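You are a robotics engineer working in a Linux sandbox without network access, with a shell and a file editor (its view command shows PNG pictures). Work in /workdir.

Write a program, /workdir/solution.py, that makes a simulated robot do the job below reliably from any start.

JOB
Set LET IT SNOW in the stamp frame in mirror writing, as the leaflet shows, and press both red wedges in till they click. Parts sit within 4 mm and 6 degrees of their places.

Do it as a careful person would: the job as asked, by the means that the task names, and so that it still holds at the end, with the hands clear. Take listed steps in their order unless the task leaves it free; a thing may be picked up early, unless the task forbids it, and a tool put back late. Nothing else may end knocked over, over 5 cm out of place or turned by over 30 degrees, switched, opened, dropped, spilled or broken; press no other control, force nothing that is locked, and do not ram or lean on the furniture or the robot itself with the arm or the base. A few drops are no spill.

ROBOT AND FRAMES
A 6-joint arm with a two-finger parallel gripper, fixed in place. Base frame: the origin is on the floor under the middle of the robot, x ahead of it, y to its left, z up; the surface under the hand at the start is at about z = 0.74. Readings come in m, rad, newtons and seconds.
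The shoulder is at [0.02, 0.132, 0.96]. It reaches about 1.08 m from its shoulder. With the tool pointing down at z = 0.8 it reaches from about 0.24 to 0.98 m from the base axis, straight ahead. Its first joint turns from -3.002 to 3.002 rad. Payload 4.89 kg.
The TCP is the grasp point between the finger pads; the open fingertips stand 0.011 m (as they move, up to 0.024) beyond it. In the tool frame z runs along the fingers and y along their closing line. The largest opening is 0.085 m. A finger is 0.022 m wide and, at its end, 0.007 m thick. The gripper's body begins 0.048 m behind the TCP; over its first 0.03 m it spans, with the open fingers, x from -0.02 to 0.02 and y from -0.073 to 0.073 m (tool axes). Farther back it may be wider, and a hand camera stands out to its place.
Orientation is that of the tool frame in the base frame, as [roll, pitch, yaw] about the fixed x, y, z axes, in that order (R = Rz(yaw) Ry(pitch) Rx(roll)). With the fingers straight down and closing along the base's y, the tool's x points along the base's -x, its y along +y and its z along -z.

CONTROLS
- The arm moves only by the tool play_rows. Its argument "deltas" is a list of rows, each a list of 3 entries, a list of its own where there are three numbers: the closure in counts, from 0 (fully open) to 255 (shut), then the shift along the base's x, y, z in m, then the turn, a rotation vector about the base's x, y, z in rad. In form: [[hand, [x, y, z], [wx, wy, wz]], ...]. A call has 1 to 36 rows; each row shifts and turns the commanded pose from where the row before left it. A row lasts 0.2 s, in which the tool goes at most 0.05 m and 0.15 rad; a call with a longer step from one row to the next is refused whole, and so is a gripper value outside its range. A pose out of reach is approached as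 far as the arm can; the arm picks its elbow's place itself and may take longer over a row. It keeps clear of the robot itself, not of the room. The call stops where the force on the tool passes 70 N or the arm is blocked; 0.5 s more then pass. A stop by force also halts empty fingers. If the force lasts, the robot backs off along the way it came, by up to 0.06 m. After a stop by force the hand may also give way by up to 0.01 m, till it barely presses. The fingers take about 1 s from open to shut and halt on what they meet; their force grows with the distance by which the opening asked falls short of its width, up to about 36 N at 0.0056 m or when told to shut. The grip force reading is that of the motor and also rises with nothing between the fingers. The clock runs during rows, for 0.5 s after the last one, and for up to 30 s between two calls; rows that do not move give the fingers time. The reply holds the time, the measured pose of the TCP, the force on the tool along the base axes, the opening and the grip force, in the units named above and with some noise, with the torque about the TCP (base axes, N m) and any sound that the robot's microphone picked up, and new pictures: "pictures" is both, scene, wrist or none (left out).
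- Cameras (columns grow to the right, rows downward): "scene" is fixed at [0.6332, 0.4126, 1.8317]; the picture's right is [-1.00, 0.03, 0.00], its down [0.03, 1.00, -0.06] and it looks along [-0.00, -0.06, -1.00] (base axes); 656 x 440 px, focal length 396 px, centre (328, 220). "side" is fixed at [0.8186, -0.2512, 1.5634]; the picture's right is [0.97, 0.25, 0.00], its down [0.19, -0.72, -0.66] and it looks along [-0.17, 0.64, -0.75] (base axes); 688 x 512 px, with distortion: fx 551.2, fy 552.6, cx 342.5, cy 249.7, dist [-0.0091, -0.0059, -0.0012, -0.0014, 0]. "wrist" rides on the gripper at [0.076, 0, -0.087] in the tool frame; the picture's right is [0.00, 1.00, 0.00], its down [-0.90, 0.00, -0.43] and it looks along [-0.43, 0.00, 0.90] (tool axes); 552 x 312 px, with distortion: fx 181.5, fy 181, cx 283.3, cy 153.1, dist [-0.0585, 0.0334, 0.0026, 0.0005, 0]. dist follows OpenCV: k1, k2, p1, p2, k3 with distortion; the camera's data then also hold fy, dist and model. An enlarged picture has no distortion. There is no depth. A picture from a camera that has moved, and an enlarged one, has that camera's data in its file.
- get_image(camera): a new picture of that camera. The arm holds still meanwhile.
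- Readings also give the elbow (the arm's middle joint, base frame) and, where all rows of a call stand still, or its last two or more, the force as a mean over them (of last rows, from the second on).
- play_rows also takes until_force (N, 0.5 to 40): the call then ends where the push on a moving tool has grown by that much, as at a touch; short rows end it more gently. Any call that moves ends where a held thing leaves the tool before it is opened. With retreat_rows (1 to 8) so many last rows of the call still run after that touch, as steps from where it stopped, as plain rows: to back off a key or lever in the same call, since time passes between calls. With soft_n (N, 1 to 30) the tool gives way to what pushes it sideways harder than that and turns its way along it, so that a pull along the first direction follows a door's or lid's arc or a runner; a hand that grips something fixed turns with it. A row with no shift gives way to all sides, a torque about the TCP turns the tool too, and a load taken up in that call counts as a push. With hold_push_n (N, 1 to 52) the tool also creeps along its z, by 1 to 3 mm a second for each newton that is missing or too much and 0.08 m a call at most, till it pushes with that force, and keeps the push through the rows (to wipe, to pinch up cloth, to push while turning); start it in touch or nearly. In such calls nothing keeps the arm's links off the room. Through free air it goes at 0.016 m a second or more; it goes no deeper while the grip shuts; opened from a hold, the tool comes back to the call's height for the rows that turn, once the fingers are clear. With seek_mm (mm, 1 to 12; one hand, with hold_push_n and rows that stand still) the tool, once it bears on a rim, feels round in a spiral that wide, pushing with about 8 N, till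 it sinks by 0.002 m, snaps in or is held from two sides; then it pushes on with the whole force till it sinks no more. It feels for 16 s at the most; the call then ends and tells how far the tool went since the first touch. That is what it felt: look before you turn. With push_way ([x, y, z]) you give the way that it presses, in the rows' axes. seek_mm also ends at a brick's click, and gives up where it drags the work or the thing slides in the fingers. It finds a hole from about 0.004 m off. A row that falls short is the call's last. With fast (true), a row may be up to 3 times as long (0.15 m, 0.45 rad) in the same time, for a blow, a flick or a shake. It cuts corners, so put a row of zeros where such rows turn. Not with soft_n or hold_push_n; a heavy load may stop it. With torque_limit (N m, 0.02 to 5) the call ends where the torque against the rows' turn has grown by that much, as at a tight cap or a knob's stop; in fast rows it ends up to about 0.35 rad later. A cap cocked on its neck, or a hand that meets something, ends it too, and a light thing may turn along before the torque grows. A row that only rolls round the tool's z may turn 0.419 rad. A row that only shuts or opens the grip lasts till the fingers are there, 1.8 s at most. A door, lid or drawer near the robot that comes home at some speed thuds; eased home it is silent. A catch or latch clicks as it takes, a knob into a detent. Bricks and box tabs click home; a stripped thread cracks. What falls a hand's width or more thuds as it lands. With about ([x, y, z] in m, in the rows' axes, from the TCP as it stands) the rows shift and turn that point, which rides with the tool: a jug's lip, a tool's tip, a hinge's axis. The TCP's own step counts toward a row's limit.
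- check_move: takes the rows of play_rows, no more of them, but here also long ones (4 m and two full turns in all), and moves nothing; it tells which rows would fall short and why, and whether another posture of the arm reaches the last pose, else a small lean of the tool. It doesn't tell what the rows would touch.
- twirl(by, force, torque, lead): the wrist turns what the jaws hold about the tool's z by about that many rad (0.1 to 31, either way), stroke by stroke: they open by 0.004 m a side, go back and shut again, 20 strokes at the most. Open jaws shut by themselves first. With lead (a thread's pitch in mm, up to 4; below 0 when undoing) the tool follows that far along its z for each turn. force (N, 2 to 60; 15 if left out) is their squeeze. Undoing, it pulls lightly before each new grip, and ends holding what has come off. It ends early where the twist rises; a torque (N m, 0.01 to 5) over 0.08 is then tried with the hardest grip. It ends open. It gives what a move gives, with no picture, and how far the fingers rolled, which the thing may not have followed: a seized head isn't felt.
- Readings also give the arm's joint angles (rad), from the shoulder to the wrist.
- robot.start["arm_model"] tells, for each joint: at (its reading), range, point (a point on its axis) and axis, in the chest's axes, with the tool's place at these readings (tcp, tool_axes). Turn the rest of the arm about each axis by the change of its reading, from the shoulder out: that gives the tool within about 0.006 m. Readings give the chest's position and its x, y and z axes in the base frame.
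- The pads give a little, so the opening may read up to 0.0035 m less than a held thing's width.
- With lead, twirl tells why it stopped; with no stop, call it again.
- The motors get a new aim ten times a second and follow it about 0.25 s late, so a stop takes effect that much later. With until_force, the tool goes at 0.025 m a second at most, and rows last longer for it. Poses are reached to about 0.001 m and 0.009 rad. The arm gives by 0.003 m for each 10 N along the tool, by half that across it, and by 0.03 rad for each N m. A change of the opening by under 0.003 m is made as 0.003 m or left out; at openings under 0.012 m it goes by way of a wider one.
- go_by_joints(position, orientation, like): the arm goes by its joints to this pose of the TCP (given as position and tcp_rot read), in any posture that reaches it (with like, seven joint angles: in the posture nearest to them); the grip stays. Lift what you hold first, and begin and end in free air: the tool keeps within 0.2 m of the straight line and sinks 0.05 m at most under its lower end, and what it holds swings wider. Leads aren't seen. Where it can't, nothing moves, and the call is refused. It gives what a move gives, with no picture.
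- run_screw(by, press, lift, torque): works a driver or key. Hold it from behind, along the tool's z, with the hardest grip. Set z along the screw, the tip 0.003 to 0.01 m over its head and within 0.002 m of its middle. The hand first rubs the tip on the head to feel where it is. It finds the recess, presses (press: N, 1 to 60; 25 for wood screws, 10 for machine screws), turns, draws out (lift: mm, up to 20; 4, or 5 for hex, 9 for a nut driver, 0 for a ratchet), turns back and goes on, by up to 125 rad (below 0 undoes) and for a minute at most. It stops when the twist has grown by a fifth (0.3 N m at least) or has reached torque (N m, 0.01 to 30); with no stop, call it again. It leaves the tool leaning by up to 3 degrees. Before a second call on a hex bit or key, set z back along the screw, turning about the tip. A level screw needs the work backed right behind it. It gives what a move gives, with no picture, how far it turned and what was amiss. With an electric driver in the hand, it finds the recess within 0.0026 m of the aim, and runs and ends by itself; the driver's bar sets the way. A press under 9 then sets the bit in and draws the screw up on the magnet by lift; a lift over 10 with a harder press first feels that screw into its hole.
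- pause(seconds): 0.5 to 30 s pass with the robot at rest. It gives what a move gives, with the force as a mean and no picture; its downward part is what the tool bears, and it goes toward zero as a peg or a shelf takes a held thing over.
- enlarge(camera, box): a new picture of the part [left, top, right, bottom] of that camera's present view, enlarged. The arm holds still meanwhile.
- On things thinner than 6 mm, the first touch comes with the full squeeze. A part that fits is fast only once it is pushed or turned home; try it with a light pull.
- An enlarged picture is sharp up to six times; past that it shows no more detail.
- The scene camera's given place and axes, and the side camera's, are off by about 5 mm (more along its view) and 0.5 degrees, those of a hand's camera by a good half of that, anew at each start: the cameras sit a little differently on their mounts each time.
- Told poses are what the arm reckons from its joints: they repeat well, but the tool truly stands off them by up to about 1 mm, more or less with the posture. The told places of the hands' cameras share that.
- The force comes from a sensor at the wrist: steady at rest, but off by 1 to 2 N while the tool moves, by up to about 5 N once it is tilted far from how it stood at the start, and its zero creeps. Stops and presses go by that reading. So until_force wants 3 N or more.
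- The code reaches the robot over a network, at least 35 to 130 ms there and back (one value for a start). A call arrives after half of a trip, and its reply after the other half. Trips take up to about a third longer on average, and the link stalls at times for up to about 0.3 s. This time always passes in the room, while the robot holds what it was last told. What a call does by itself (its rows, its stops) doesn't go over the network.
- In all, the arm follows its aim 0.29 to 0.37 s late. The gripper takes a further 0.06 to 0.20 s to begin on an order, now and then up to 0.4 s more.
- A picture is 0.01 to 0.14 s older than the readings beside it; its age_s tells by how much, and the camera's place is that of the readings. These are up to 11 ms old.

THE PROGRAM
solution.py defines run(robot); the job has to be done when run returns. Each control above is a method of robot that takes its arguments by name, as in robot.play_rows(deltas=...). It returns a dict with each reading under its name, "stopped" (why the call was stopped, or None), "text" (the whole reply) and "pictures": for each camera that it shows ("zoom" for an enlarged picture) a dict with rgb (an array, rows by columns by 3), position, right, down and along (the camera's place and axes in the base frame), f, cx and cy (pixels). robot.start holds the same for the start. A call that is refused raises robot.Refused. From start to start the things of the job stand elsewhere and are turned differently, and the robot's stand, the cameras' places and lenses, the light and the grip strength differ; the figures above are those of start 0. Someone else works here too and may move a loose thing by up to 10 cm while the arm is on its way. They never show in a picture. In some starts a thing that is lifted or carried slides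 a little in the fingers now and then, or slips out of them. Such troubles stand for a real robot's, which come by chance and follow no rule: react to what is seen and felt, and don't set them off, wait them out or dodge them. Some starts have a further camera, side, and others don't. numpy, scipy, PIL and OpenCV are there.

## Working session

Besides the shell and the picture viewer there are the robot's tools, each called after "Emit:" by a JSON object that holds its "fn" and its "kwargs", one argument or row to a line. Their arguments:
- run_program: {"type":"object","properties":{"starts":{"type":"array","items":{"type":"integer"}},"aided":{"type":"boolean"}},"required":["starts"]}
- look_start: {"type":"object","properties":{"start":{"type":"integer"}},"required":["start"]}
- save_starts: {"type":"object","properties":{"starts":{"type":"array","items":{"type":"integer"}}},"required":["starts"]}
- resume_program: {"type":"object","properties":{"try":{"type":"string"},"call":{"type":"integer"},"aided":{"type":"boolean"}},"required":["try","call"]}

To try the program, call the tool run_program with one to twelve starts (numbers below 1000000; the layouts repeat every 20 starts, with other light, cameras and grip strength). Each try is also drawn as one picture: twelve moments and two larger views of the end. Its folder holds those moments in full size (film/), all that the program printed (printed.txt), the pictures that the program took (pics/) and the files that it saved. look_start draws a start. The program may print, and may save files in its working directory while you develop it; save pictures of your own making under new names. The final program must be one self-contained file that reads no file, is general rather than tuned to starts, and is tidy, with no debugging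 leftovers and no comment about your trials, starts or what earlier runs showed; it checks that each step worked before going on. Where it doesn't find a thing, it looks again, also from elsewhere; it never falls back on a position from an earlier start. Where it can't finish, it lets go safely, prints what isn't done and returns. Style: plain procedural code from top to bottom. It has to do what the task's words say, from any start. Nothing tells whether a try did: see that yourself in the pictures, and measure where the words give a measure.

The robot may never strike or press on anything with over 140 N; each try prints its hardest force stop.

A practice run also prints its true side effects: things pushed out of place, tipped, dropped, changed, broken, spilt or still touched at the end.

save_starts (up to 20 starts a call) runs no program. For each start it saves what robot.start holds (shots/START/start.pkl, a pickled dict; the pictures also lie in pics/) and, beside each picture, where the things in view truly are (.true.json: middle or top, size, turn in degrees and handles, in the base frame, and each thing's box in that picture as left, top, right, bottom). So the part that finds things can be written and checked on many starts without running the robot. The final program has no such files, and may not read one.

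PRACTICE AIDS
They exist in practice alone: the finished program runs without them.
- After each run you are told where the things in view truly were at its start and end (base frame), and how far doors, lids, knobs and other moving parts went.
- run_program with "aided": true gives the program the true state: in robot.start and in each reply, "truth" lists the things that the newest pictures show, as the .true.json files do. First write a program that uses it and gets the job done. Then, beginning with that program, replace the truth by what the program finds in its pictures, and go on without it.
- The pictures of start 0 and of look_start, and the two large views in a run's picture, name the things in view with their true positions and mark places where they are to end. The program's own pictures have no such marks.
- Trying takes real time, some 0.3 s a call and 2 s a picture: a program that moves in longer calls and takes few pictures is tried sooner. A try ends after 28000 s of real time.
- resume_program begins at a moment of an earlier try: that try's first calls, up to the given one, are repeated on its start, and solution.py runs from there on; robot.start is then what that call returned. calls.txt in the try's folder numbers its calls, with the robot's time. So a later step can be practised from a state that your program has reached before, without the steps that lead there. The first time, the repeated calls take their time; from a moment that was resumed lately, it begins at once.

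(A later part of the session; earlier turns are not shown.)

```bash
cd /workdir && sed -n 560,1110p solution.py
```

```text
    widest = [foot for span, foot in feet if span > width - 10 * MM]
    half = 215 + abs(width / 2 / MM - 210)
    sheet = solids_model([box((-half, half), (0, 100), (0, 310))], 15 * MM)
    return [thing(sheet, widest[len(widest) // 2] @ pose(rotvec=-X * 30 * DEG))]


def find_trays(view, middle):
    """The rims of the trays."""
    rgb = cv2.blur(rectified(view, pose(middle + Z * TRAY_RIM), (WORK_RADIUS, WORK_RADIUS), CELL), (3, 3))
    tinted = (rgb[..., 0] < 0.85 * rgb[..., 1:].max(2)) & (rgb.max(2) < 1.3)
    hues = [cv2.morphologyEx(np.uint8(tinted & (rgb.argmax(2) == hue)), cv2.MORPH_OPEN, np.ones((3, 3))) for hue in (1, 2)]
    trays = []
    for points in [points for hue in hues for points in cv2.findContours(hue, cv2.RETR_EXTERNAL, cv2.CHAIN_APPROX_SIMPLE)[0]]:
        centre, size, yaw = cv2.minAreaRect(points)
        x, y = np.array(size) * CELL / MM / 2
        if min(x, y) > 90 and max(x, y) < 170:
            rim = solids_model([box(*spans, (0, TRAY_RIM / MM)) for side in (1, -1) for spans in
                                [((-x, x), (side * (y - 6), side * y)), ((side * (x - 6), side * x), (-y, y))]], 10 * MM)
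            rim.half = np.array([x, y, 50]) * MM
            trays.append(thing(rim, pose(middle + np.r_[np.array(centre) - (len(rgb) - 1) / 2, 0] * CELL, Z * yaw * DEG)))
    return trays


# ---------------------------------------------------------------- finding a part that may lie in any way

def edge_field(view, blur):
    """The edges in a picture as complex numbers: their clearness, at twice the angle of the way across them."""
    layers = np.log(view.rgb) @ CONTRASTS
    field = ((cv2.Sobel(layers, -1, 1, 0) + 1j * cv2.Sobel(layers, -1, 0, 1)) ** 2).sum(2) / 64
    field /= np.abs(field) + 0.015 ** 2
    return (cv2.GaussianBlur(field.real, (0, 0), blur) + 1j * cv2.GaussianBlur(field.imag, (0, 0), blur)) * blur ** 0.5


def lookup(image, pixels):
    return image[tuple(np.clip(pixels[..., 1 - axis].astype(int), 0, image.shape[axis] - 1) for axis in (0, 1))]


def block_scores(view, block, places, turns, colours, blur):
    """How well a plain block fits the picture in each of many poses."""
    points = places[:, None] + block.points @ turns.transpose(0, 2, 1)
    pixels = project(view, points)
    spans = (project(view, points + block.spans @ turns.transpose(0, 2, 1)) - pixels) @ [1, 1j]
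    camera = np.einsum("ni,nij->nj", view.pose[:3, 3] - places, turns)
    shown = np.any([camera @ side.T > (block.points * side).sum(1) for side in (block.first, block.second)], 0)
    field = edge_field(view, blur / pixel_size(view, places[0]))
    edges = -(lookup(field, pixels) * spans.conj() ** 2).real / (np.abs(spans) ** 2 + 0.1)
    inside = lookup(np.max([likeness(view.rgb, colour) for colour in colours], 0), 0.75 * pixels + 0.25 * pixels.mean(1)[:, None])
    return (edges * shown).sum(1) / shown.sum(1) * (0.2 + inside.mean(1))


def find_stray(views, guess, floor, known, random):
    """The part that best fits all the views, in any pose near the guess and clear of the known parts."""
    shape, colour = FAMILIES[guess.family][:2]
    block = solids_model([box(*np.outer(shape.half / MM, (-1, 1)))], shape.half.max() / 2 if shape is not BAR else 15 * MM)
    colours = [colour, RED] if shape is STAMP else [colour]
    swing = 1 / np.sqrt(shape.half @ shape.half - shape.half ** 2)

    def scores(places, turns, blur):
        clear = places[:, 2] - np.abs(turns[:, 2]) @ shape.half > floor - 3 * MM
        for one in known:
            clear &= ~covers(one, places, 0.7 * shape.half.min())
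        return clear * np.mean([block_scores(view, block, places, turns, colours, blur) for view in views], 0)

    def scattered(turns, spread):
        return turns @ Rotation.from_rotvec(random.normal(size=(len(turns), 3)) * swing * spread).as_matrix()

    places = np.r_[guess.pose[:2, 3], floor] + random.uniform((-40, -40, 6), (40, 40, 46), (200000, 3)) * MM
    tint = np.min([lookup(cv2.blur(np.max([likeness(view.rgb, one) for one in colours], 0), (21, 21)), project(view, places))
                   for view in views], 0)
    for one in known:
        tint *= ~covers(one, places, 0.7 * shape.half.min())
    places = places[np.argsort(-np.minimum(tint, 0.7) * random.uniform(0.3, 1, len(tint)))[:30000]]
    turns = scattered(np.tile(guess.pose[:3, :3], (len(places), 1, 1)), 20 * MM)
    best = np.argsort(-scores(places, turns, 2.5 * MM))[:300]
    places, turns = places[best], turns[best]
    for spread in np.geomspace(2.5, 0.4, 14) * MM:
        places, turns = np.repeat(places, 24, 0), np.repeat(turns, 24, 0)
        moved = np.arange(len(places)) % 24 > 0
        places[moved] += random.normal(size=(moved.sum(), 3)) * spread
        turns[moved] = scattered(turns[moved], spread)
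        merit = scores(places, turns, max(spread, 0.6 * MM)).reshape(-1, 24)
        best = np.argsort(-merit.max(1))[:len(merit) * 4 // 5]
        best = 24 * best + merit.argmax(1)[best]
        places, turns = places[best], turns[best]
    fits = []
    alike = [turn for turn in QUARTER_TURNS if np.abs(extent(shape, turn) - shape.half).max() < 2 * MM]
    for place, rotation in zip(places[:3], turns):
        for turn in alike:
            where = pose(place, Rotation.from_matrix(rotation).as_rotvec()) @ turn
            where, score = refine(views, shape, where, FREE, known)
            seen = [judged(view, guess.family, where, score, known) for view in views]
            part = max(seen, key=lambda one: (one.name != one.family, one.score))
            # A shadow easily makes a flat bar look as if it lay on its side.
            doubtful = part.name == "stamp" or (shape is BAR and abs(where[2, 1]) > 0.7)
            part.score = np.mean([one.score for one in seen]) * (0.88 if doubtful else 1)
            fits.append(part)
    return max(fits, key=lambda part: part.score)


# ---------------------------------------------------------------- moving the arm

FIRST_AXIS = np.array([0.06, 0.0, 0.96])
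WRIST_OFFSET, WRIST_LINK, HAND_LENGTH, ARM_LENGTH = 0.133, 0.1, 0.242, 0.8
WRIST_LIMIT = 2.95
BODY_RADIUS, NEAREST_RADIUS = 0.4, 0.3


class Setback(Exception):
    """A step did not go as it should."""


def downward(position, yaw, lean=(0, 0, 0)):
    """The tool's pose with the fingers down and its x along the yaw, then leaned."""
    return pose(position, lean) @ pose(rotvec=Z * yaw) @ pose(rotvec=X * np.pi)


def lean_of(tool):
    return unit(np.cross(-Z, tool[:3, 2])) * np.arccos(np.clip(-tool[2, 2], -1, 1))


def radius_of(position):
    return np.linalg.norm((position - FIRST_AXIS)[:2])


def neutral_yaw(position):
    """The tool's yaw at which the last joint stands in the middle of its range."""
    return heading(position - FIRST_AXIS) - np.arcsin(WRIST_OFFSET / radius_of(position)) + np.pi


def wrist_angle(tool):
    return wrap(neutral_yaw(tool[:3, 3]) - heading(turned(tool, -lean_of(tool))[:3, 0]))


def reachable(tool):
    wrist = carry(tool, -Z * HAND_LENGTH)
    if radius_of(wrist) < 1.5 * WRIST_OFFSET:
        return False
    side = level(neutral_yaw(wrist) - np.pi / 2)
    stretch = np.linalg.norm(wrist - WRIST_OFFSET * side - WRIST_LINK * unit(np.cross(tool[:3, 2], side)) - FIRST_AXIS)
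    return 0.18 < stretch < ARM_LENGTH and abs(wrist_angle(tool)) < WRIST_LIMIT - np.linalg.norm(lean_of(tool))


def between(start, goal, count):
    """Poses along the straight line, wide of the robot's body and with the last joint in its range."""
    first, last = (np.r_[tool[:3, 3], wrist_angle(tool), lean_of(tool)] for tool in (start, goal))
    nearest = min(BODY_RADIUS, radius_of(first[:3]), radius_of(last[:3]))
    poses = []
    for state in np.linspace(first, last, count + 1):
        position = state[:3] + level(heading(state[:3] - FIRST_AXIS)) * max(nearest - radius_of(state[:3]), 0)
        poses.append(downward(position, neutral_yaw(position) - state[3], state[4:]))
    return poses


def path(start, goal, step):
    """The poses after the start, no more than the step and one row's turn apart."""
    coarse = between(start, goal, 12)
    rows = max(max(np.linalg.norm((b - a)[:3, 3]) / step, np.linalg.norm(rotvec_between(a, b)) / 0.13)
               for a, b in zip(coarse, coarse[1:]))
    return between(start, goal, int(12 * rows) + 1)[1:]


def take_readings(arm, reply):
    arm.reply = reply
    arm.tool = pose(reply["position"], Rotation.from_euler("xyz", reply["tcp_rot"]).as_rotvec())


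def play(arm, poses, **options):
    """Runs through the poses and tells whether the arm got to the last one."""
    for first in range(0, len(poses), 36):
        chunk = poses[first:first + 36]
        rows = [[arm.closure, (goal - start)[:3, 3].tolist(), rotvec_between(start, goal).tolist()]
                for start, goal in zip([arm.aim] + chunk, chunk)]
        take_readings(arm, arm.robot.play_rows(deltas=rows, **options))
        miss = np.r_[(arm.tool - chunk[-1])[:3, 3], rotvec_between(chunk[-1], arm.tool)]
        arrived = not arm.reply["stopped"] and np.linalg.norm(miss[:3]) < 4 * MM
        # The aim is drawn towards the measured pose, so that the two never drift apart.
        arm.aim = displaced(chunk[-1], miss / 4) if arrived else arm.tool
        if arm.held:
            arm.held.part.pose = arm.tool @ arm.held.grip
        if arm.held and arm.reply["grip_width"] < 8 * MM:
            name, arm.held = arm.held.part.name, None
            raise Setback(f"the {name} slipped out of the fingers")
        if not arrived:
            return False
    return True


def move(arm, goal, step=0.04):
    """Goes to the goal through free air."""
    if not play(arm, path(arm.aim, goal, step)):
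        raise Setback(f"the arm did not get where it was sent ({arm.reply['stopped']})")


def nudge(arm, shift):
    move(arm, shifted(arm.aim, shift), step=12 * MM)


def feel(arm, goal, force=3.5, step=1.2 * MM):
    """Goes slowly towards the goal and tells whether something stopped the hand."""
    return not play(arm, path(arm.aim, goal, step), until_force=force)


# ---------------------------------------------------------------- the hand

WIDE_OPEN = 85 * MM
CAMERA_BODY = solids_model([box((62, 102), (-16, 16), (-120, -78))], 8 * MM)


def fingertip(opening):
    """How far the fingertips stand beyond the TCP."""
    return np.interp(opening / MM, [0, 10, 18, 28, 35, 45, 65, 85], [24.2, 24.7, 24.6, 24, 23.1, 21.9, 17.9, 11.1]) * MM


@cache
def gripper_shape(opening_mm):
    tip, inner = fingertip(opening_mm * MM) / MM, opening_mm / 2
    solids = [box((-52, 52), (-48, 48), (-190, -70)), box((-20, 20), (-inner - 35, inner + 35), (-78, -48))]
    for side in (1, -1):
        solids += [box((-11, 11), (side * inner, side * (inner + thickness)), span) for thickness, span in
                   [(7, (tip - 6, tip)), (13.5, (tip - 38, tip - 6)), (30, (-48, tip - 38))]]
    return solids_model(solids, 4 * MM)


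def gripper(tool, opening):
    return thing(gripper_shape(round(opening / MM)), tool)


def hand(tool, opening):
    return [gripper(tool, opening), thing(CAMERA_BODY, tool)]


def load(arm, tool):
    return [thing(arm.held.shape, tool @ arm.held.grip)] if arm.held else []


def set_opening(arm, opening):
    """Drives the fingers to an opening; at zero they shut with their whole force."""
    closure = int(np.clip(round((85.4 * MM - opening) / (0.334 * MM)), 0, 255))
    if closure != arm.closure:
        arm.closure = closure
        play(arm, [arm.aim] * 3)


# ---------------------------------------------------------------- looking

def enlarged(arm, camera, corners):
    return arm.robot.enlarge(camera=camera, box=[int(round(value)) for value in corners])["pictures"]["zoom"]


def table_colour(view, middle, half):
    """The commonest colour round the middle."""
    colours = rectified(view, pose(middle), (half, half), half / 40).reshape(-1, 3)
    tints = np.log(colours) @ TINTS / BARE[1]
    near = np.linalg.norm(tints[::37, None] - tints, axis=2) < 0.7
    return np.median(colours[near[near.sum(1).argmax()]], 0)


def scene_view(arm, camera_pose):
    """A sharp picture of the work area, put together from enlarged parts of the scene camera's view."""
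    picture = arm.robot.get_image(camera="scene")["pictures"]["scene"]
    plain = make_view(picture, camera_pose)
    middle = onto_plane(plain, plain.centre, TABLE)
    zoom = int(np.ceil(pixel_size(plain, middle) / (0.75 * MM)))
    whole = {key: zoom * picture[key] for key in ("f", "cx", "cy")}
    whole["rgb"] = cv2.resize(picture["rgb"].astype(np.float32), None, fx=zoom, fy=zoom)
    tile = plain.size / zoom
    for corner in product(range(zoom), repeat=2):
        low, high = np.floor(corner * tile).astype(int), np.minimum(np.ceil((corner + np.ones(2)) * tile).astype(int), plain.size)
        if np.linalg.norm(onto_plane(plain, np.clip(plain.centre, low, high), TABLE) - middle) < WORK_RADIUS:
            part = enlarged(arm, "scene", np.r_[low, high])
            exposure = picture["rgb"][low[1]:high[1], low[0]:high[0]].mean((0, 1)) / part["rgb"].mean((0, 1))
            scale = whole["f"] / part["f"]
            warp = np.array([[scale, 0, whole["cx"] - 0.5 - scale * (part["cx"] - 0.5)],
                             [0, scale, whole["cy"] - 0.5 - scale * (part["cy"] - 0.5)]])
            cv2.warpAffine(np.float32(part["rgb"] * exposure), warp, whole["rgb"].shape[1::-1], whole["rgb"],
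                           cv2.INTER_LINEAR, cv2.BORDER_TRANSPARENT)
    view = make_view(whole, camera_pose)
    view.rgb /= table_colour(view, middle, 0.3)
    return view


def wrist_view(arm, point, half):
    """An enlarged picture from the hand's camera that reaches at least so far round the point."""
    plain = make_view(arm.robot.start["pictures"]["wrist"], arm.tool @ arm.mount)
    span = plain.size * np.clip(2 * half / pixel_size(plain, point) / plain.size[1], 1 / 6, 1)
    low = np.clip(project(plain, point) - span / 2, 0, plain.size - span)
    view = make_view(enlarged(arm, "wrist", np.r_[low, low + span]), plain.pose, arm.table_colour)
    view.hand = [gripper(arm.tool, arm.reply["grip_width"])]
    return view


# ---------------------------------------------------------------- getting about over the table

CARRY_HEIGHT, WARY_HEIGHT = TABLE + 48 * MM, TABLE + 85 * MM


def outward(position):
    return level(heading(position - FIRST_AXIS))


def height_over(parts):
    return max([CARRY_HEIGHT] + [carry(part.pose, part.shape.points)[:, 2].max() + 10 * MM for part in parts])


def raised(arm, tool):
    """The pose lifted till the hand and its load pass over all the parts."""
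    return shifted(tool, Z * max(arm.safe_height - lowest(hand(tool, 0) + load(arm, tool)), 0))


def within_reach(tool):
    """The pose leaned outward about the fingertips as far as the arm needs to get there."""
    axis, tips = np.cross(outward(tool[:3, 3]), Z), carry(tool, Z * fingertip(0))
    leaned = [turned(tool, axis * lean * DEG, tips) for lean in range(0, 30, 3)]
    return next((one for one in leaned if reachable(one)), tool)


def pulled_back(tool, distance):
    position = tool[:3, 3] - outward(tool[:3, 3]) * np.clip(radius_of(tool[:3, 3]) - BODY_RADIUS, 0, distance)
    return downward(position, neutral_yaw(position) - wrist_angle(tool), lean_of(tool))


def travel(arm, bench, goal):
    """Goes up, and then over the parts and wide of the leaflet to the goal."""
    above = raised(arm, arm.aim)
    if above[2, 3] > arm.aim[2, 3] + 2 * MM:
        move(arm, above, step=12 * MM)
    routes = [[goal]] + [[pulled_back(above, distance), pulled_back(goal, distance), goal] for distance in (0.06, 0.15)]

    def leeway(route):
        tools = [tool for start, end in zip([above] + route, route) for tool in between(start, end, 10)]
        return min(gap([one for tool in tools for one in hand(tool, WIDE_OPEN) + load(arm, tool)], bench.leaflet), 15 * MM)

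    for stop in max(routes, key=lambda route: round(leeway(route) / (3 * MM))):
        move(arm, stop)


def clearest(bench, tools):
    """The first pose within reach at which the open hand is well clear of the leaflet, or else the clearest."""
    return max(tools, key=lambda tool: (reachable(tool), min(gap(hand(tool, WIDE_OPEN), bench.leaflet), 15 * MM)))


def placed(bench):
    return contents(bench.frame, bench.seats)


def obstacles(bench, but=None):
    loose = [part for part in bench.parts if part is not but]
    return [thing(FRAME, bench.frame)] + placed(bench) + loose + bench.trays + bench.leaflet


def in_frame(bench, position, margin=0.0):
    return bool((np.abs(carry(inverse(bench.frame), position)[:2]) < np.array([INSIDE_X, INSIDE_Y]) + margin).all())


def ground(bench, position):
    """The height of the surface under a place."""
    on_tray = any(covers(tray, position, 0) for tray in bench.trays)
    return bench.frame[2, 3] - (0 if in_frame(bench, position) else FLOOR - TRAY_FLOOR * on_tray)


def grounded(view, bench, part):
    """The part's pose moved along the line of sight till it rests on the surface."""
    sight = part.pose[:3, 3] - view.pose[:3, 3]
    return shifted(part.pose, sight / sight[2] * (ground(bench, part.pose[:3, 3]) - lowest([part])))


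# ---------------------------------------------------------------- knowing where things are

FRAME_CORNERS = np.array(list(product((-85, 85), (-69, 69), (6,)))) * MM

# The last joint's angle, the TCP's height over the frame, and the frame's middle along the tool's x and y.
CALIBRATION_VIEWS = [(0, 0.14, 0.025, 0), (1.1, 0.1, 0.03, 0.04), (2.2, 0.13, 0.04, 0), (0.4, 0.08, 0.05, -0.04),
                     (-1.1, 0.15, -0.02, -0.03), (-2.2, 0.1, 0.04, 0.03)]


def park(arm, bench, choice):
    """Takes the arm out of the scene camera's way, to the best place or a later choice."""
    view = make_view(arm.robot.start["pictures"]["scene"], bench.scene_pose)
    headings = np.clip(heading(bench.middle - FIRST_AXIS) + np.array([-40, 0, 40]) * DEG, -1.1, 1.1)
    spots = [FIRST_AXIS + BODY_RADIUS * level(angle) for angle in headings]
    spots.sort(key=lambda spot: -np.linalg.norm(
        onto_plane(view, project(view, [spot, spot + 0.3 * Z]), TABLE) - bench.middle, axis=1).min())
    spot = spots[choice % len(spots)]
    travel(arm, bench, downward(spot, neutral_yaw(spot)))


def overview(arm, bench, choice):
    """The scene camera's view with the arm out of the way, and the frame's pose in it."""
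    park(arm, bench, choice)
    view = scene_view(arm, bench.scene_pose)
    frame = find_frame(view, bench.middle, 0.4, bench.seats)
    if frame is None:
        raise Setback("the frame was not found")
    bench.leaflet = find_leaflet(view, frame[:3, 3] - Z * FLOOR)
    return view, frame


def over(place, angle, height, ahead=0.0, aside=0.0):
    """A pose of the tool over a place, with the last joint at an angle."""
    return within_reach(downward(place + Z * height, neutral_yaw(place) - angle) @ pose([-ahead, -aside, 0]))


def sight_frame(arm, bench):
    """Finds the frame from close by, and takes the table's colour from its surroundings."""
    travel(arm, bench, over(bench.frame[:3, 3], *CALIBRATION_VIEWS[0]))
    set_opening(arm, WIDE_OPEN)
    arm.table_colour = 1.0
    view = wrist_view(arm, bench.frame[:3, 3], 0.2)
    arm.table_colour = table_colour(view, bench.frame[:3, 3], 0.14)
    view.rgb /= arm.table_colour
    frame = find_frame(view, bench.frame[:3, 3], 0.12, bench.seats)
    if frame is None:
        raise Setback("the frame is not where it was seen")
    bench.frame = shifted(frame, Z * (bench.frame - frame)[2, 3])


def touch_floor(arm, bench):
    """Feels for the height of the frame's floor."""
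    set_opening(arm, 0)
    tool = over(bench.frame[:3, 3], 0, fingertip(0))
    travel(arm, bench, raised(arm, tool))
    move(arm, shifted(tool, Z * 20 * MM))
    touched = feel(arm, shifted(tool, -Z * 10 * MM))
    height = lowest([gripper(arm.tool, 0)]) + 0.3 * MM
    nudge(arm, Z * 45 * MM)
    if not touched:
        raise Setback("the frame's floor was not felt")
    bench.frame[2, 3] = height


def adjust(shots, mount, frame):
    """The camera's mount and the frame's pose that suit the shots better, and how far the shots then disagree."""
    sights = []
    for tool, view in shots:
        view.pose = tool @ mount
        where = search(view, FRAME, frame, resting(15 * MM, 2 * DEG, 12 * MM), (21, 21, 5, 9))
        tilts = [turn_freedom(X * DEG), turn_freedom(Y * DEG)]
        where, score = refine([view], FRAME, where, resting(3 * MM, 2 * DEG, 3 * MM) + tilts)
        if score > 0.5:
            sights.append((tool, carry(inverse(view.pose) @ where, FRAME_CORNERS)))
    if len(sights) < 4:
        raise Setback("the frame was not seen clearly")

    def corrected(change):
        return mount @ pose(change[:3], change[3:6]), displaced(frame, np.r_[change[6:8], 0, 0, 0, change[8]])

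    def misses(change):
        new_mount, new_frame = corrected(change)
        return np.ravel([carry(tool @ new_mount, seen) - carry(new_frame, FRAME_CORNERS) for tool, seen in sights])

    fit = least_squares(misses, np.zeros(9), loss="soft_l1", f_scale=0.5 * MM, x_scale=MM)
    return *corrected(fit.x), np.median(np.abs(fit.fun))


def calibrate(arm, bench):
    """Works out how the hand's camera sits, from views of the frame all round."""
    set_opening(arm, WIDE_OPEN)
    shots, mount, frame = [], arm.mount, bench.frame
    for stand in CALIBRATION_VIEWS:
        travel(arm, bench, over(frame[:3, 3], *stand))
        shots.append((arm.tool, wrist_view(arm, frame[:3, 3], 0.13)))
    for _ in range(3):
        mount, frame, disagreement = adjust(shots, mount, frame)
    if disagreement > 0.6 * MM:
        raise Setback("the views of the frame do not agree")
    arm.mount, bench.frame = mount, frame


def locate_frame(arm, bench, choice):
    """Finds the frame; the first time, it also brings the hand's camera into line with the arm."""
    frame = overview(arm, bench, choice)[1]
    bench.frame = shifted(frame, Z * ((bench.frame[2, 3] if arm.calibrated else TABLE + FLOOR) - frame[2, 3]))
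    sight_frame(arm, bench)
    if not arm.calibrated:
        touch_floor(arm, bench)
        calibrate(arm, bench)
        arm.calibrated = True
    check_frame(arm, bench)


def check_frame(arm, bench):
    """Corrects the frame's place by a look from where the hand is."""
    view = wrist_view(arm, bench.frame[:3, 3], 0.11)
    blockers = load(arm, arm.tool) + placed(bench)
    where = search(view, FRAME, bench.frame, resting(3 * MM, 1 * DEG), (9, 9, 3), blockers)
    where, score = refine([view], FRAME, where, resting(2 * MM, 1 * DEG), blockers)
    if score < 0.4:
        raise Setback("the frame is not where it was")
    bench.frame = where


def free_spot(view, bench):
    """A bare place on the table in front of the frame, for setting a part down."""
    middle = bench.frame[:3, 3] - Z * FLOOR
    back = -outward(middle)
    spots = [middle + back * way + np.cross(Z, back) * side for way in (0.15, 0.18, 0.21) for side in (0, -0.06, 0.06)]

    def merit(spot):
        crowding = sum(max(0.13 - apart(part.pose, pose(spot)), 0) for part in bench.parts)
        bare = colour_share(view, pose(spot), (0.08, 0.08), BARE)
        return bare - 10 * crowding - 10 * max(BODY_RADIUS + 0.02 - radius_of(spot), 0) - abs(radius_of(spot) - 0.5)

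    return max(spots, key=merit)


def wanted(bench, family):
    """How many parts of the family are neither set nor known to lie somewhere."""
    return (sum(seat.family == family and seat.filled is None for seat in bench.seats)
            - sum(part.family == family for part in bench.parts))


def spare_picks(bench, family):
    """How often a part of the family has been in the hand without getting to its seat."""
    return (sum(part.family == family for part in bench.handled)
            - sum(seat.family == family and seat.filled is not None for seat in bench.seats))


def look_round(arm, bench, guess):
    """The part near a guess, in whatever way it lies, from views all round it; or None."""
    place = np.r_[guess.pose[:2, 3], bench.frame[2, 3]]
    views = []
    for angle in np.array([-2, 0, 2]) + bench.random.uniform(-0.3, 0.3):
        travel(arm, bench, clearest(bench, [over(place, angle + turn, 0.13, -0.02) for turn in (0, -0.5, 0.5)]))
        set_opening(arm, WIDE_OPEN)
        views.append(wrist_view(arm, place + Z * 20 * MM, guess.shape.half.max() + 50 * MM))
    known = placed(bench) + [part for part in bench.parts if part is not guess]
    part = find_stray(views, guess, place[2] - FLOOR, known, bench.random)
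    return part if part.score > 0.5 else None


def spot_parts(arm, bench, choice):
    """Adds what the scene camera shows to the known things, and gives the doubtful finds."""
    view, frame = overview(arm, bench, choice)
    if apart(frame, bench.frame) > 30 * MM or abs(rotvec_between(frame, bench.frame)[2]) > 3 * DEG:
        raise Setback("the frame has been moved")
    view.pose = bench.scene_pose = shifted(bench.scene_pose, (bench.frame - frame)[:3, 3])
    middle = bench.frame[:3, 3] - Z * FLOOR
    bench.leaflet = find_leaflet(view, middle)
    bench.trays = max(bench.trays, find_trays(view, middle), key=len)
    doubts = []
    for family, (_, _, usual, fallen) in FAMILIES.items():
        found, known = [], placed(bench) + bench.parts
        beyond_doubt = 0.75 if spare_picks(bench, family) else 0.6
        for stances in (usual, usual + fallen):
            if sum(part.score > beyond_doubt for part in found) < wanted(bench, family):
                found = find_parts(view, middle + Z * TRAY_FLOOR, WORK_RADIUS, family, stances, bench.leaflet, known)
                found = [part for part in found if radius_of(part.pose[:3, 3]) > NEAREST_RADIUS]
        for part in found:
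            part.pose = grounded(view, bench, part)
        sure = [part for part in found if part.score > 0.6][:wanted(bench, family)]
        bench.parts += sure
```

```bash
cd /workdir && sed -n 1110,1640p solution.py
```

```text
        bench.parts += sure
        doubts += found[len(sure):]
    bench.stage = free_spot(view, bench)
    return doubts


def survey(arm, bench, choice):
    """Finds the parts that are still to be set: from above with the arm here and there, then from close by."""
    bench.parts = []
    doubts = spot_parts(arm, bench, choice)
    for other in (choice + 1, choice + 2):
        if len(bench.trays) < 2 or any(wanted(bench, family) for family in FAMILIES):
            doubts = spot_parts(arm, bench, other) + doubts
    doubts = sorted((part for part in doubts if wanted(bench, part.family)), key=lambda part: -part.score)
    for guess in bench.handled[-1:] + doubts[:4]:
        if wanted(bench, guess.family):
            part = look_round(arm, bench, guess)
            bench.parts += [part] if part else []


# ---------------------------------------------------------------- choosing a grasp

PICK_PLAY, RELEASE_PLAY = 5 * MM, 4 * MM
HOVER = 35 * MM


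def upright(where):
    return where[2, 2] > 0.7


def on_end(part):
    return part.shape is BAR and abs(part.pose[2, 0]) > 0.7


def grasps(part, leans):
    """The ways to take a part from above: the tool's pose, the part's pose in the tool, the way in, and a cost."""
    for turn in QUARTER_TURNS:
        square, half = part.pose @ turn, extent(part.shape, inverse(turn))
        if square[2, 2] < -0.7 and half[1] < 20 * MM:
            slides = (0, -20, 20, -40, 40) if half[0] > 30 * MM else (0,)
            relief = RELIEF * round(turn[2, 1]) * (part.shape is STAMP)
            width = 2 * half[1] + abs(relief)
            back = pose(-Z * fingertip(width))
            for depth, slide, (pitch, roll) in product((11, 7.5, 5), slides, leans):
                tips = square @ pose([slide * MM, relief / 2, depth * MM - half[2]], Y * pitch * DEG)
                yield SimpleNamespace(tool=tips @ pose(rotvec=X * roll * DEG) @ back, grip=inverse(tips @ back) @ part.pose,
                                      up=unit(Z - square[:3, 1] * square[2, 1]), width=width,
                                      cost=8 / depth + abs(slide) / 25 + abs(pitch) / 8 + abs(roll) / 3 + abs(relief) / MM)


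PLAIN_LEANS = list(product((0, -8, 8, -16, 16), (0,))) + list(product((0,), (-5, 5, -10, 10)))
TURNING_LEANS = list(product((-35, 35, -55, 55), (0,)))


def room(bench, part, tool, opening):
    """How far the hand stays from everything but the part."""
    things = hand(tool, opening)
    return min(lowest(things) - ground(bench, tool[:3, 3]), gap(things, obstacles(bench, part)))


def plan(bench, part, targets, leans=PLAIN_LEANS):
    """The best grasp with which the part can be taken and let go at one of the targets, or None."""
    options = []
    for grasp, target in product(grasps(part, leans), targets):
        release = target @ inverse(grasp.grip)
        if release[2, 2] < -0.5 and all(reachable(shifted(tool, Z * lift)) for tool in (grasp.tool, release) for lift in (0, HOVER)):
            twist = abs(wrist_angle(grasp.tool)) + abs(wrist_angle(release))
            sideways = abs(lean_of(release) @ np.cross(Z, outward(release[:3, 3])))
            repeats = sum(np.abs(tool - grasp.tool).max() < 0.05 and apart(tool, grasp.tool) < 5 * MM for tool in bench.tried)
            if repeats < 2:
                options.append((grasp.cost + twist / 20 + sideways / 2 + 2 * repeats, grasp, target))
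    best, least, rooms = None, np.inf, {}
    for cost, grasp, target in sorted(options, key=lambda option: option[0]):
        if cost >= least:
            break
        if id(grasp) not in rooms:
            rooms[id(grasp)] = room(bench, part, grasp.tool, grasp.width + PICK_PLAY)
        cost += max(2 - rooms[id(grasp)] / MM, 0)
        release = target @ inverse(grasp.grip)
        if cost < least and rooms[id(grasp)] > 0 and room(bench, part, release, grasp.width + RELEASE_PLAY) > 0:
            best, least = SimpleNamespace(**vars(grasp), target=target), cost
    return best


def on_stage(bench, part, stance):
    """Poses all round in which the part could stand on the free spot, clear of other things."""
    middle = bench.stage + Z * extent(part.shape, stance)[2]
    poses = [turned(shifted(stance, middle - stance[:3, 3]), Z * yaw * DEG) for yaw in range(0, 360, 30)]
    gaps = [gap([thing(part.shape, where)], obstacles(bench, part)) for where in poses]
    return [where for where, clear in zip(poses, gaps) if clear >= min(max(gaps), 15 * MM)]


def nearest_stance(where):
    return max(QUARTER_TURNS, key=lambda turn: turn[2, :3] @ where[2, :3])


def onward_plan(bench, part, seat):
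    """A plan that brings an upright part to its seat, or turns any other part towards upright."""
    if upright(part.pose):
        turns = [UPRIGHT] if part.name in ONE_WAY_UP else [UPRIGHT, HALF_TURN]
        return plan(bench, part, [bench.frame @ seat.entry @ turn for turn in turns])
    if part.shape is BAR and not on_end(part):
        # A bar is too long to be held by its ends, so it is turned by way of standing on one.
        stances = [ON_FLANK, inverse(ON_FLANK)]
    else:
        stances = [ON_FRONT, ON_FLANK] if part.pose[2, 2] < -0.7 else [UPRIGHT]
    return plan(bench, part, [where for stance in stances for where in on_stage(bench, part, stance)], TURNING_LEANS)


def next_plan(bench, part, seat):
    """The onward plan, or else one that sets the part down where an onward plan can be made; or None.

    Without a seat, it is a plan that only takes the part to the free spot.
    """
    best = onward_plan(bench, part, seat) if seat else None
    if best is None:
        here, handy = part.pose, []
        for where in on_stage(bench, part, nearest_stance(here)):
            part.pose = where
            handy += [where] if seat is None or onward_plan(bench, part, seat) else []
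        part.pose = here
        best = plan(bench, part, handy) or plan(bench, part, handy, TURNING_LEANS)
    return best


# ---------------------------------------------------------------- picking up and setting down

def chamfer_contrast(view, shape, where):
    """How clearly the inner lines of a part's chamfers show at this pose."""
    where = refine([view], shape, where, resting(1 * MM, 1 * DEG, 1 * MM))[0]
    edges = edge_profiles(view, shape, where, 0, ())
    if edges is None or edges.rim.all():
        return 0.0
    # The lines on a bar's top lie so near its rim that they borrow contrast from it.
    weight = 0.27 if shape is BAR and upright(where) else 1.0
    return weight * np.percentile(edges.slope[~edges.rim, edges.half - 1:edges.half + 2].max(1), 15)


def check_way_up(arm, bench, part):
    """Tells a plain part's base from its other faces by its wider chamfer."""
    middle, length = part.pose[:3, 3], part.pose[:3, part.shape.half.argmax()]
    tools = [raised(arm, within_reach(downward(middle + Z * 60 * MM, heading(side * length)))) for side in (1, -1)]
    travel(arm, bench, clearest(bench, sorted(tools, key=lambda tool: abs(wrist_angle(tool)))))
    view = wrist_view(arm, middle, 24 * MM)
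    turns = [UPRIGHT, ON_HEAD] + [ON_FLANK, inverse(ON_FLANK)] * (part.shape is BLANK)
    part.pose = max([part.pose @ turn for turn in turns], key=lambda where: chamfer_contrast(view, part.shape, where))


def inspect(arm, bench, part):
    """Brings the part's pose up to date by a look from where the hand is, or else from all round."""
    middle, usual = part.pose[:3, 3], FAMILIES[part.family][2]
    view = wrist_view(arm, middle, np.linalg.norm(part.shape.half) + 25 * MM)
    side = min(part.pose[:3, :3].T, key=lambda axis: abs(axis[2]))
    foot = pose(np.r_[middle[:2], ground(bench, middle)], Z * heading(side))
    seen = best_fit(view, part.family, foot, usual, [thing(FRAME, bench.frame)] + placed(bench))
    if seen.score > 0.7 and abs(seen.pose[2, :3] @ part.pose[2, :3]) > 0.6:
        for other in bench.parts + bench.trays:
            other.pose = shifted(other.pose, (seen.pose[:3, 3] - middle) * [1, 1, 0] * (apart(other.pose, seen.pose) < 0.2))
    else:
        seen = look_round(arm, bench, part)
    if seen is None:
        raise Setback(f"the {part.name} is not where it was seen")
    part.pose, part.name = seen.pose, seen.name


def hover(arm, tool):
    return raised(arm, shifted(tool, Z * HOVER))


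def pick(arm, bench, part, grasp):
    bench.tried.append(grasp.tool)
    near = shifted(grasp.tool, grasp.up * HOVER)
    travel(arm, bench, raised(arm, near))
    set_opening(arm, grasp.width + PICK_PLAY)
    if arm.aim[2, 3] > near[2, 3] + 10 * MM:
        move(arm, near, step=12 * MM)
    if feel(arm, grasp.tool, 5, 4 * MM):
        raise Setback(f"the fingers met something beside the {part.name}")
    grip = inverse(arm.tool) @ grasp.tool @ grasp.grip
    grip[1, 3], grip[:3, :3] = grasp.grip[1, 3], grasp.grip[:3, :3]
    set_opening(arm, 0)
    bench.parts = [other for other in bench.parts if other is not part]
    bench.handled.append(part)
    if abs(arm.reply["grip_width"] - grasp.width) > 2 * MM:
        set_opening(arm, max(grasp.width, arm.reply["grip_width"]) + PICK_PLAY)
        raise Setback(f"the {part.name} did not come to lie between the fingers")
    arm.held = SimpleNamespace(part=part, shape=part.shape, grip=grip, width=grasp.width)
    arm.safe_height = height_over(bench.parts)


def check_load(arm, bench):
    """Sees how the part lies between the fingers, and tells whether that could be made out."""
    where = arm.tool @ arm.held.grip
    view = wrist_view(arm, where[:3, 3], np.linalg.norm(arm.held.shape.half) + 15 * MM)
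    blockers = placed(bench)
    x, y, z = arm.tool[:3, :3].T
    slips = [shift_freedom(x * 6 * MM), shift_freedom(z * 6 * MM), turn_freedom(y * 8 * DEG)]
    starts = [where, search(view, arm.held.shape, where, slips, (13, 13, 9), blockers)]
    freedoms = [slip / 6 for slip in slips] + [shift_freedom(y * 0.5 * MM)]
    fits = [refine([view], arm.held.shape, start, freedoms, blockers) for start in starts]
    where, score = fits[fits[1][1] > fits[0][1] + 0.03]
    if score > 0.45:
        arm.held.grip = inverse(arm.tool) @ where
    return score > 0.45


def let_go(arm, play):
    """Opens the fingers a little and lifts them clear."""
    width, arm.held = max(arm.held.width, arm.reply["grip_width"]), None
    set_opening(arm, width + play)
    move(arm, hover(arm, arm.aim), step=8 * MM)


def set_down(arm, bench, target):
    """Puts the held part on the table."""
    part = arm.held.part
    above = raised(arm, target @ inverse(arm.held.grip))
    travel(arm, bench, shifted(above, Z * max((raised(arm, arm.aim) - above)[2, 3], 0)))
    leeway = 8 * MM if not on_end(part) and check_load(arm, bench) else 25 * MM
    tool = target @ inverse(arm.held.grip)
    if not feel(arm, shifted(tool, Z * leeway), 5, 4 * MM):
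        feel(arm, shifted(tool, -Z * leeway))
    part.pose = target
    bench.parts.append(part)
    arm.safe_height = max(arm.safe_height, height_over(bench.parts))
    let_go(arm, 2 * PICK_PLAY)


def take(arm, bench, part, seat):
    """Looks at the part from close by and picks it up; gives the pose that it is to be brought to."""
    grasp = next_plan(bench, part, seat)
    travel(arm, bench, hover(arm, grasp.tool if grasp else over(part.pose[:3, 3], 0, 30 * MM)))
    set_opening(arm, WIDE_OPEN)
    if not on_end(part):
        inspect(arm, bench, part)
    if seat and seat.family in ("bar", "blank") and not on_end(part) and 0 < spare_picks(bench, seat.family) < 8:
        check_way_up(arm, bench, part)
    if seat and upright(part.pose) and part.name != seat.name:
        raise Setback(f"what was taken for the {seat.name} is the {part.name}")
    grasp = next_plan(bench, part, seat)
    if grasp is None:
        neighbours = [other for other in bench.parts if other is not part and gap([part], [other]) < 20 * MM]
        if seat and neighbours:
            set_down(arm, bench, take(arm, bench, min(neighbours, key=lambda other: gap([part], [other])), None))
        raise Setback(f"there is no room to grip the {part.name}")
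    pick(arm, bench, part, grasp)
    return grasp.target


def fetch(arm, bench, part, seat):
    """Gets the part into the hand in a way that suits its seat, by way of the free spot where needed."""
    for _ in range(5):
        target = take(arm, bench, part, seat)
        if in_frame(bench, target[:3, 3]):
            return target
        set_down(arm, bench, target)
    raise Setback(f"the {part.name} could not be brought upright")


# ---------------------------------------------------------------- setting the parts in the frame

PRESS_FORCES = (22, 32, 40)


def make_seat(name, x, y, entry, snugs=()):
    """A part's place in the frame in mm, the offset at which it is let down, and the ways it is then slid."""
    family = name if name in FAMILIES else "stamp"
    shape = FAMILIES[family][0]
    home = pose([x * MM, y * MM, shape.half[2]])
    return SimpleNamespace(name=name, family=family, shape=shape, home=home, entry=shifted(home, np.array(entry) * MM),
                           snugs=snugs, filled=None, confirmed=False, clicked=False)


def make_seats():
    """The places in the leaflet's order."""
    seats = []
    for row, y, bar_entry in zip(ROWS, (42, -6), [(0, -17, 0.5), (0, -10.5, 9.5)]):
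        seats += [make_seat(name, 61.2 - 24 * k, y, (-1.5, -1.5, 1), [X, Y]) for k, name in enumerate(row[:0:-1])]
        seats += [make_seat(row[0], -60, y, (0, -1.5, 1), [Y]), make_seat("bar", 0, y - 24, bar_entry)]
    return seats + [make_seat("wedge", side * POCKET_X / MM, -48, (0, 0, 1.5)) for side in (1, -1)]


def dip_bar(arm, bench, tool):
    """Dips one end of the held bar into the frame and slides it up to the wall; gives the tool's pose set right by that."""
    start, middle = arm.aim, (tool @ arm.held.grip)[:3, 3]
    along = min(bench.frame[:3, 0], -bench.frame[:3, 0], key=lambda way: way @ outward(middle))
    rise = max(bench.frame[2, 3] + 20 * MM - middle[2], 3 * MM)
    if feel(arm, shifted(turned(tool, np.cross(Z, along) * 6 * DEG, middle), Z * rise - along * 8 * MM), step=2 * MM):
        nudge(arm, Z * 2 * MM)
    if not feel(arm, shifted(arm.aim, along * 15 * MM), step=0.8 * MM):
        move(arm, start, step=12 * MM)
        return tool
    return shifted(tool, along * (((arm.tool @ arm.held.grip)[:3, 3] - middle) @ along - 0.8 * MM))


def lower_in(arm, bench, seat, entry):
    """Lets the held part down into the frame, a little to one side where it catches."""
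    for aside in np.array([0, -1, 1, -2, 2, -3.5]) * MM:
        if not check_load(arm, bench):
            raise Setback(f"the {seat.name} does not lie in the fingers as it did")
        tool = bench.frame @ pose(X * aside) @ entry @ inverse(arm.held.grip)
        move(arm, shifted(tool, Z * (30 * MM - lowest([thing(seat.shape, entry)]))), step=12 * MM)
        # A part that lies deep in the fingers is let go from higher up, so that they have room to open.
        tool = shifted(tool, Z * max(-room(bench, None, tool, arm.held.width + RELEASE_PLAY), 0))
        if seat.shape is BAR:
            tool = dip_bar(arm, bench, tool)
            feel(arm, tool, 7, 0.8 * MM)
        else:
            feel(arm, tool, step=2 * MM)
        if arm.tool[2, 3] - tool[2, 3] < 4 * MM:
            return
        nudge(arm, Z * 10 * MM)
    raise Setback(f"the {seat.name} does not go down into its place")


def fingers_at(bench, x, y, z):
    """The tool's pose with the shut fingertips at this place in the frame, broadside to the rows."""
    tools = [downward(carry(bench.frame, [x, y, z + fingertip(0)]), heading(side * bench.frame[:3, 0])) for side in (1, -1)]
    return within_reach(min(tools, key=lambda tool: abs(wrist_angle(tool))))


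def come_down(arm, bench, tool, height):
    """Brings the shut fingers over the parts and down to this height above the pose."""
    set_opening(arm, 0)
    travel(arm, bench, raised(arm, tool))
    move(arm, shifted(tool, Z * height), step=12 * MM)


def push_bar(arm, bench, seat):
    """Pushes a bar up to its row with the shut fingers."""
    behind = seat.entry[1, 3] - 19 * MM
    over_wall = behind < -INSIDE_Y + 9 * MM
    tool = fingers_at(bench, 0, behind, WALL if over_wall else 0)
    come_down(arm, bench, tool, 18 * MM)
    feel(arm, shifted(tool, -Z * 3 * MM if over_wall else Z * 9.5 * MM))
    if over_wall:
        nudge(arm, Z * 1 * MM)
    feel(arm, shifted(arm.aim, bench.frame[:3, 1] * (seat.home[1, 3] - behind - 12 * MM)), 7, 2 * MM)
    nudge(arm, -bench.frame[:3, 1] * 5 * MM)


def lies_flat(arm, bench, seat):
    """Tells by a touch on its top whether a bar lies flat on the frame's floor."""
    tool = fingers_at(bench, 0, seat.home[1, 3] - BAR.half[1], 2 * BAR.half[2])
    come_down(arm, bench, tool, 10 * MM)
    feel(arm, shifted(tool, -Z * 5 * MM))
    miss = arm.tool[2, 3] - tool[2, 3]
    move(arm, hover(arm, arm.aim), step=12 * MM)
    return -2.5 * MM < miss < 1.5 * MM


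def sweep_walls(arm, bench, seat):
    """Pushes inward an end of a bar that has stayed on a wall."""
    for side in (1, -1):
        tool = fingers_at(bench, side * (INSIDE_X + 22 * MM), seat.home[1, 3] - BAR.half[1], 18 * MM)
        come_down(arm, bench, tool, 15 * MM)
        if not feel(arm, tool, step=2 * MM):
            feel(arm, shifted(tool, -side * bench.frame[:3, 0] * 12.5 * MM), 7)
            nudge(arm, side * bench.frame[:3, 0] * 3 * MM)


def see_seat(arm, bench, seat):
    """Tells whether the right part sits in the seat the right way round, and notes its pose."""
    home = bench.frame @ seat.home
    view = wrist_view(arm, home[:3, 3], np.linalg.norm(seat.shape.half) + 15 * MM)
    blockers = [thing(FRAME, bench.frame)] + contents(bench.frame, [other for other in bench.seats if other is not seat])
    where, score = refine([view], seat.shape, bench.frame @ seat.filled, resting(1 * MM, 2 * DEG), blockers)
    if seat.family == "bar" and score < 0.5 and seat.confirmed:
        # Hemmed in by the rows, a bar shows no edges of its own and is known by its colour.
        where, score = bench.frame @ seat.filled, 0.7
    part = judged(view, seat.family, where, score, blockers)
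    squareness = part.pose[:3, 0] @ home[:3, 0]
    sits = (part.score > (0.3 if seat.confirmed else 0.45) and part.name == seat.name and apart(part.pose, home) < 3 * MM
            and (squareness if seat.name in ONE_WAY_UP else abs(squareness)) > np.cos(5 * DEG))
    if sits:
        seat.filled, seat.confirmed = inverse(bench.frame) @ part.pose, True
    return sits


def review(arm, bench):
    """Looks over the filled seats from above, and gives those that are amiss from every side."""
    amiss = [seat for seat in bench.seats if seat.filled is not None]
    for angle in (0, 1.6, -1.6):
        if amiss:
            travel(arm, bench, over(bench.frame[:3, 3], angle, 0.13, 0.025))
            set_opening(arm, WIDE_OPEN)
            check_frame(arm, bench)
            amiss = [seat for seat in amiss if not see_seat(arm, bench, seat)]
    return amiss


def put_in(arm, bench, seat, target):
    """Sets the held part in its seat and checks that it sits there."""
    entry = inverse(bench.frame) @ target
    travel(arm, bench, raised(arm, target @ inverse(arm.held.grip)))
    check_frame(arm, bench)
    lower_in(arm, bench, seat, entry)
    seat.filled, seat.confirmed = seat.home, False
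    for way in seat.snugs:
        feel(arm, shifted(arm.aim, bench.frame[:3, :3] @ way * 5 * MM), step=0.8 * MM)
    let_go(arm, RELEASE_PLAY)
    for _ in range(3 if seat.shape is BAR else 1):
        if seat.shape is BAR:
            push_bar(arm, bench, seat)
            if not lies_flat(arm, bench, seat):
                sweep_walls(arm, bench, seat)
                continue
        set_opening(arm, WIDE_OPEN)
        if see_seat(arm, bench, seat) or not review(arm, bench):
            return
    raise Setback(f"the {seat.name} does not sit in its place")


def press_wedge(arm, bench, seat):
    """Presses a wedge down with the shut fingers till it clicks."""
    set_opening(arm, 0)
    above = (*seat.filled[:2, 3], 2 * seat.shape.half[2])
    travel(arm, bench, raised(arm, fingers_at(bench, *above)))
    check_frame(arm, bench)
    tool = fingers_at(bench, *above)
    move(arm, shifted(tool, Z * 12 * MM), step=12 * MM)
    for force in PRESS_FORCES:
        feel(arm, shifted(tool, -Z * 15 * MM), force)
        sunk = force == PRESS_FORCES[-1] and arm.tool[2, 3] < tool[2, 3] + 0.3 * MM
        seat.clicked = "snap" in str(arm.reply.get("heard")) or sunk
        if seat.clicked:
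            break
    nudge(arm, Z * 30 * MM)
    if not seat.clicked:
        raise Setback("the wedge did not click")


def fill(arm, bench, seat):
    fitting = ([part for part in bench.parts if part.name == seat.name]
               or [part for part in bench.parts if part.family == seat.family and not upright(part.pose)])
    if not fitting:
        raise Setback(f"the {seat.name} was not found")
    latest = bench.handled[-1].pose if bench.handled else bench.frame
    put_in(arm, bench, seat, fetch(arm, bench, min(fitting, key=lambda part: apart(part.pose, latest)), seat))


# ---------------------------------------------------------------- the job

ATTEMPTS = 20


def put_aside(arm, bench):
    """Empties the hand onto the free spot."""
    if arm.held:
        part = arm.held.part
        poses = on_stage(bench, part, nearest_stance(turned(part.pose, -lean_of(arm.tool))))
        set_down(arm, bench, min(poses, key=lambda where: abs(wrist_angle(where @ inverse(arm.held.grip)))))


def take_stock(arm, bench, choice):
    """Finds the loose parts, and takes out of the frame whatever does not sit rightly in it."""
    for _ in range(5):
        arm.safe_height = WARY_HEIGHT
        survey(arm, bench, choice)
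        strays = [part for part in bench.parts if in_frame(bench, part.pose[:3, 3], 12 * MM)]
        if strays:
            set_down(arm, bench, take(arm, bench, max(strays, key=lambda part: part.pose[2, 3]), None))
            continue
        amiss = review(arm, bench)
        if not amiss:
            return
        for seat in amiss:
            seat.filled = None
            bench.handled.append(SimpleNamespace(family=seat.family, shape=seat.shape, pose=bench.frame @ seat.home))
    raise Setback("the frame could not be cleared")


def do_job(arm, bench, choice):
    """Does what is left of the job, beginning with a fresh look at everything."""
    put_aside(arm, bench)
    locate_frame(arm, bench, choice)
    if not any(seat.clicked for seat in bench.seats):
        take_stock(arm, bench, choice)
        for seat in bench.seats:
            if seat.filled is None:
                fill(arm, bench, seat)
        if review(arm, bench):
            raise Setback("not every part sits in its place")
    for seat in bench.seats:
        if seat.family == "wedge" and not seat.clicked:
            press_wedge(arm, bench, seat)
    return review(arm, bench)


def withdraw(arm, bench):
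    """Sets down whatever is in the hand, and takes the arm clear."""
    for choice in range(3):
        try:
            put_aside(arm, bench)
            return park(arm, bench, choice)
        except (Setback, arm.robot.Refused) as setback:
            print(f"Setback: {setback}.")


def run(robot):
    pictures = robot.start["pictures"]
    arm = SimpleNamespace(robot=robot, closure=0, held=None, table_colour=1.0, calibrated=False, safe_height=WARY_HEIGHT)
    take_readings(arm, robot.start)
    arm.aim = arm.tool
    arm.mount = inverse(arm.tool) @ told_pose(pictures["wrist"])
    scene = make_view(pictures["scene"], told_pose(pictures["scene"]))
    bench = SimpleNamespace(scene_pose=scene.pose, middle=onto_plane(scene, scene.centre, TABLE), seats=make_seats(),
                            leaflet=[], trays=[], handled=[], tried=[], random=np.random.default_rng(0))
    amiss = []
    for attempt in range(ATTEMPTS):
        try:
            amiss = do_job(arm, bench, attempt)
            break
        except (Setback, robot.Refused) as setback:
            print(f"Setback: {setback}.")
            arm.safe_height = WARY_HEIGHT
    withdraw(arm, bench)
    undone = [f"the {seat.name} is not in its place" for seat in bench.seats if seat.filled is None]
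    undone += [f"the {seat.name} may be out of place" for seat in amiss]
    undone += ["a wedge has not clicked" for seat in bench.seats if seat.family == "wedge" and not seat.clicked]
    print(f"Not done: {'; '.join(undone)}." if undone else "LET IT SNOW is set and both wedges have clicked.")
```

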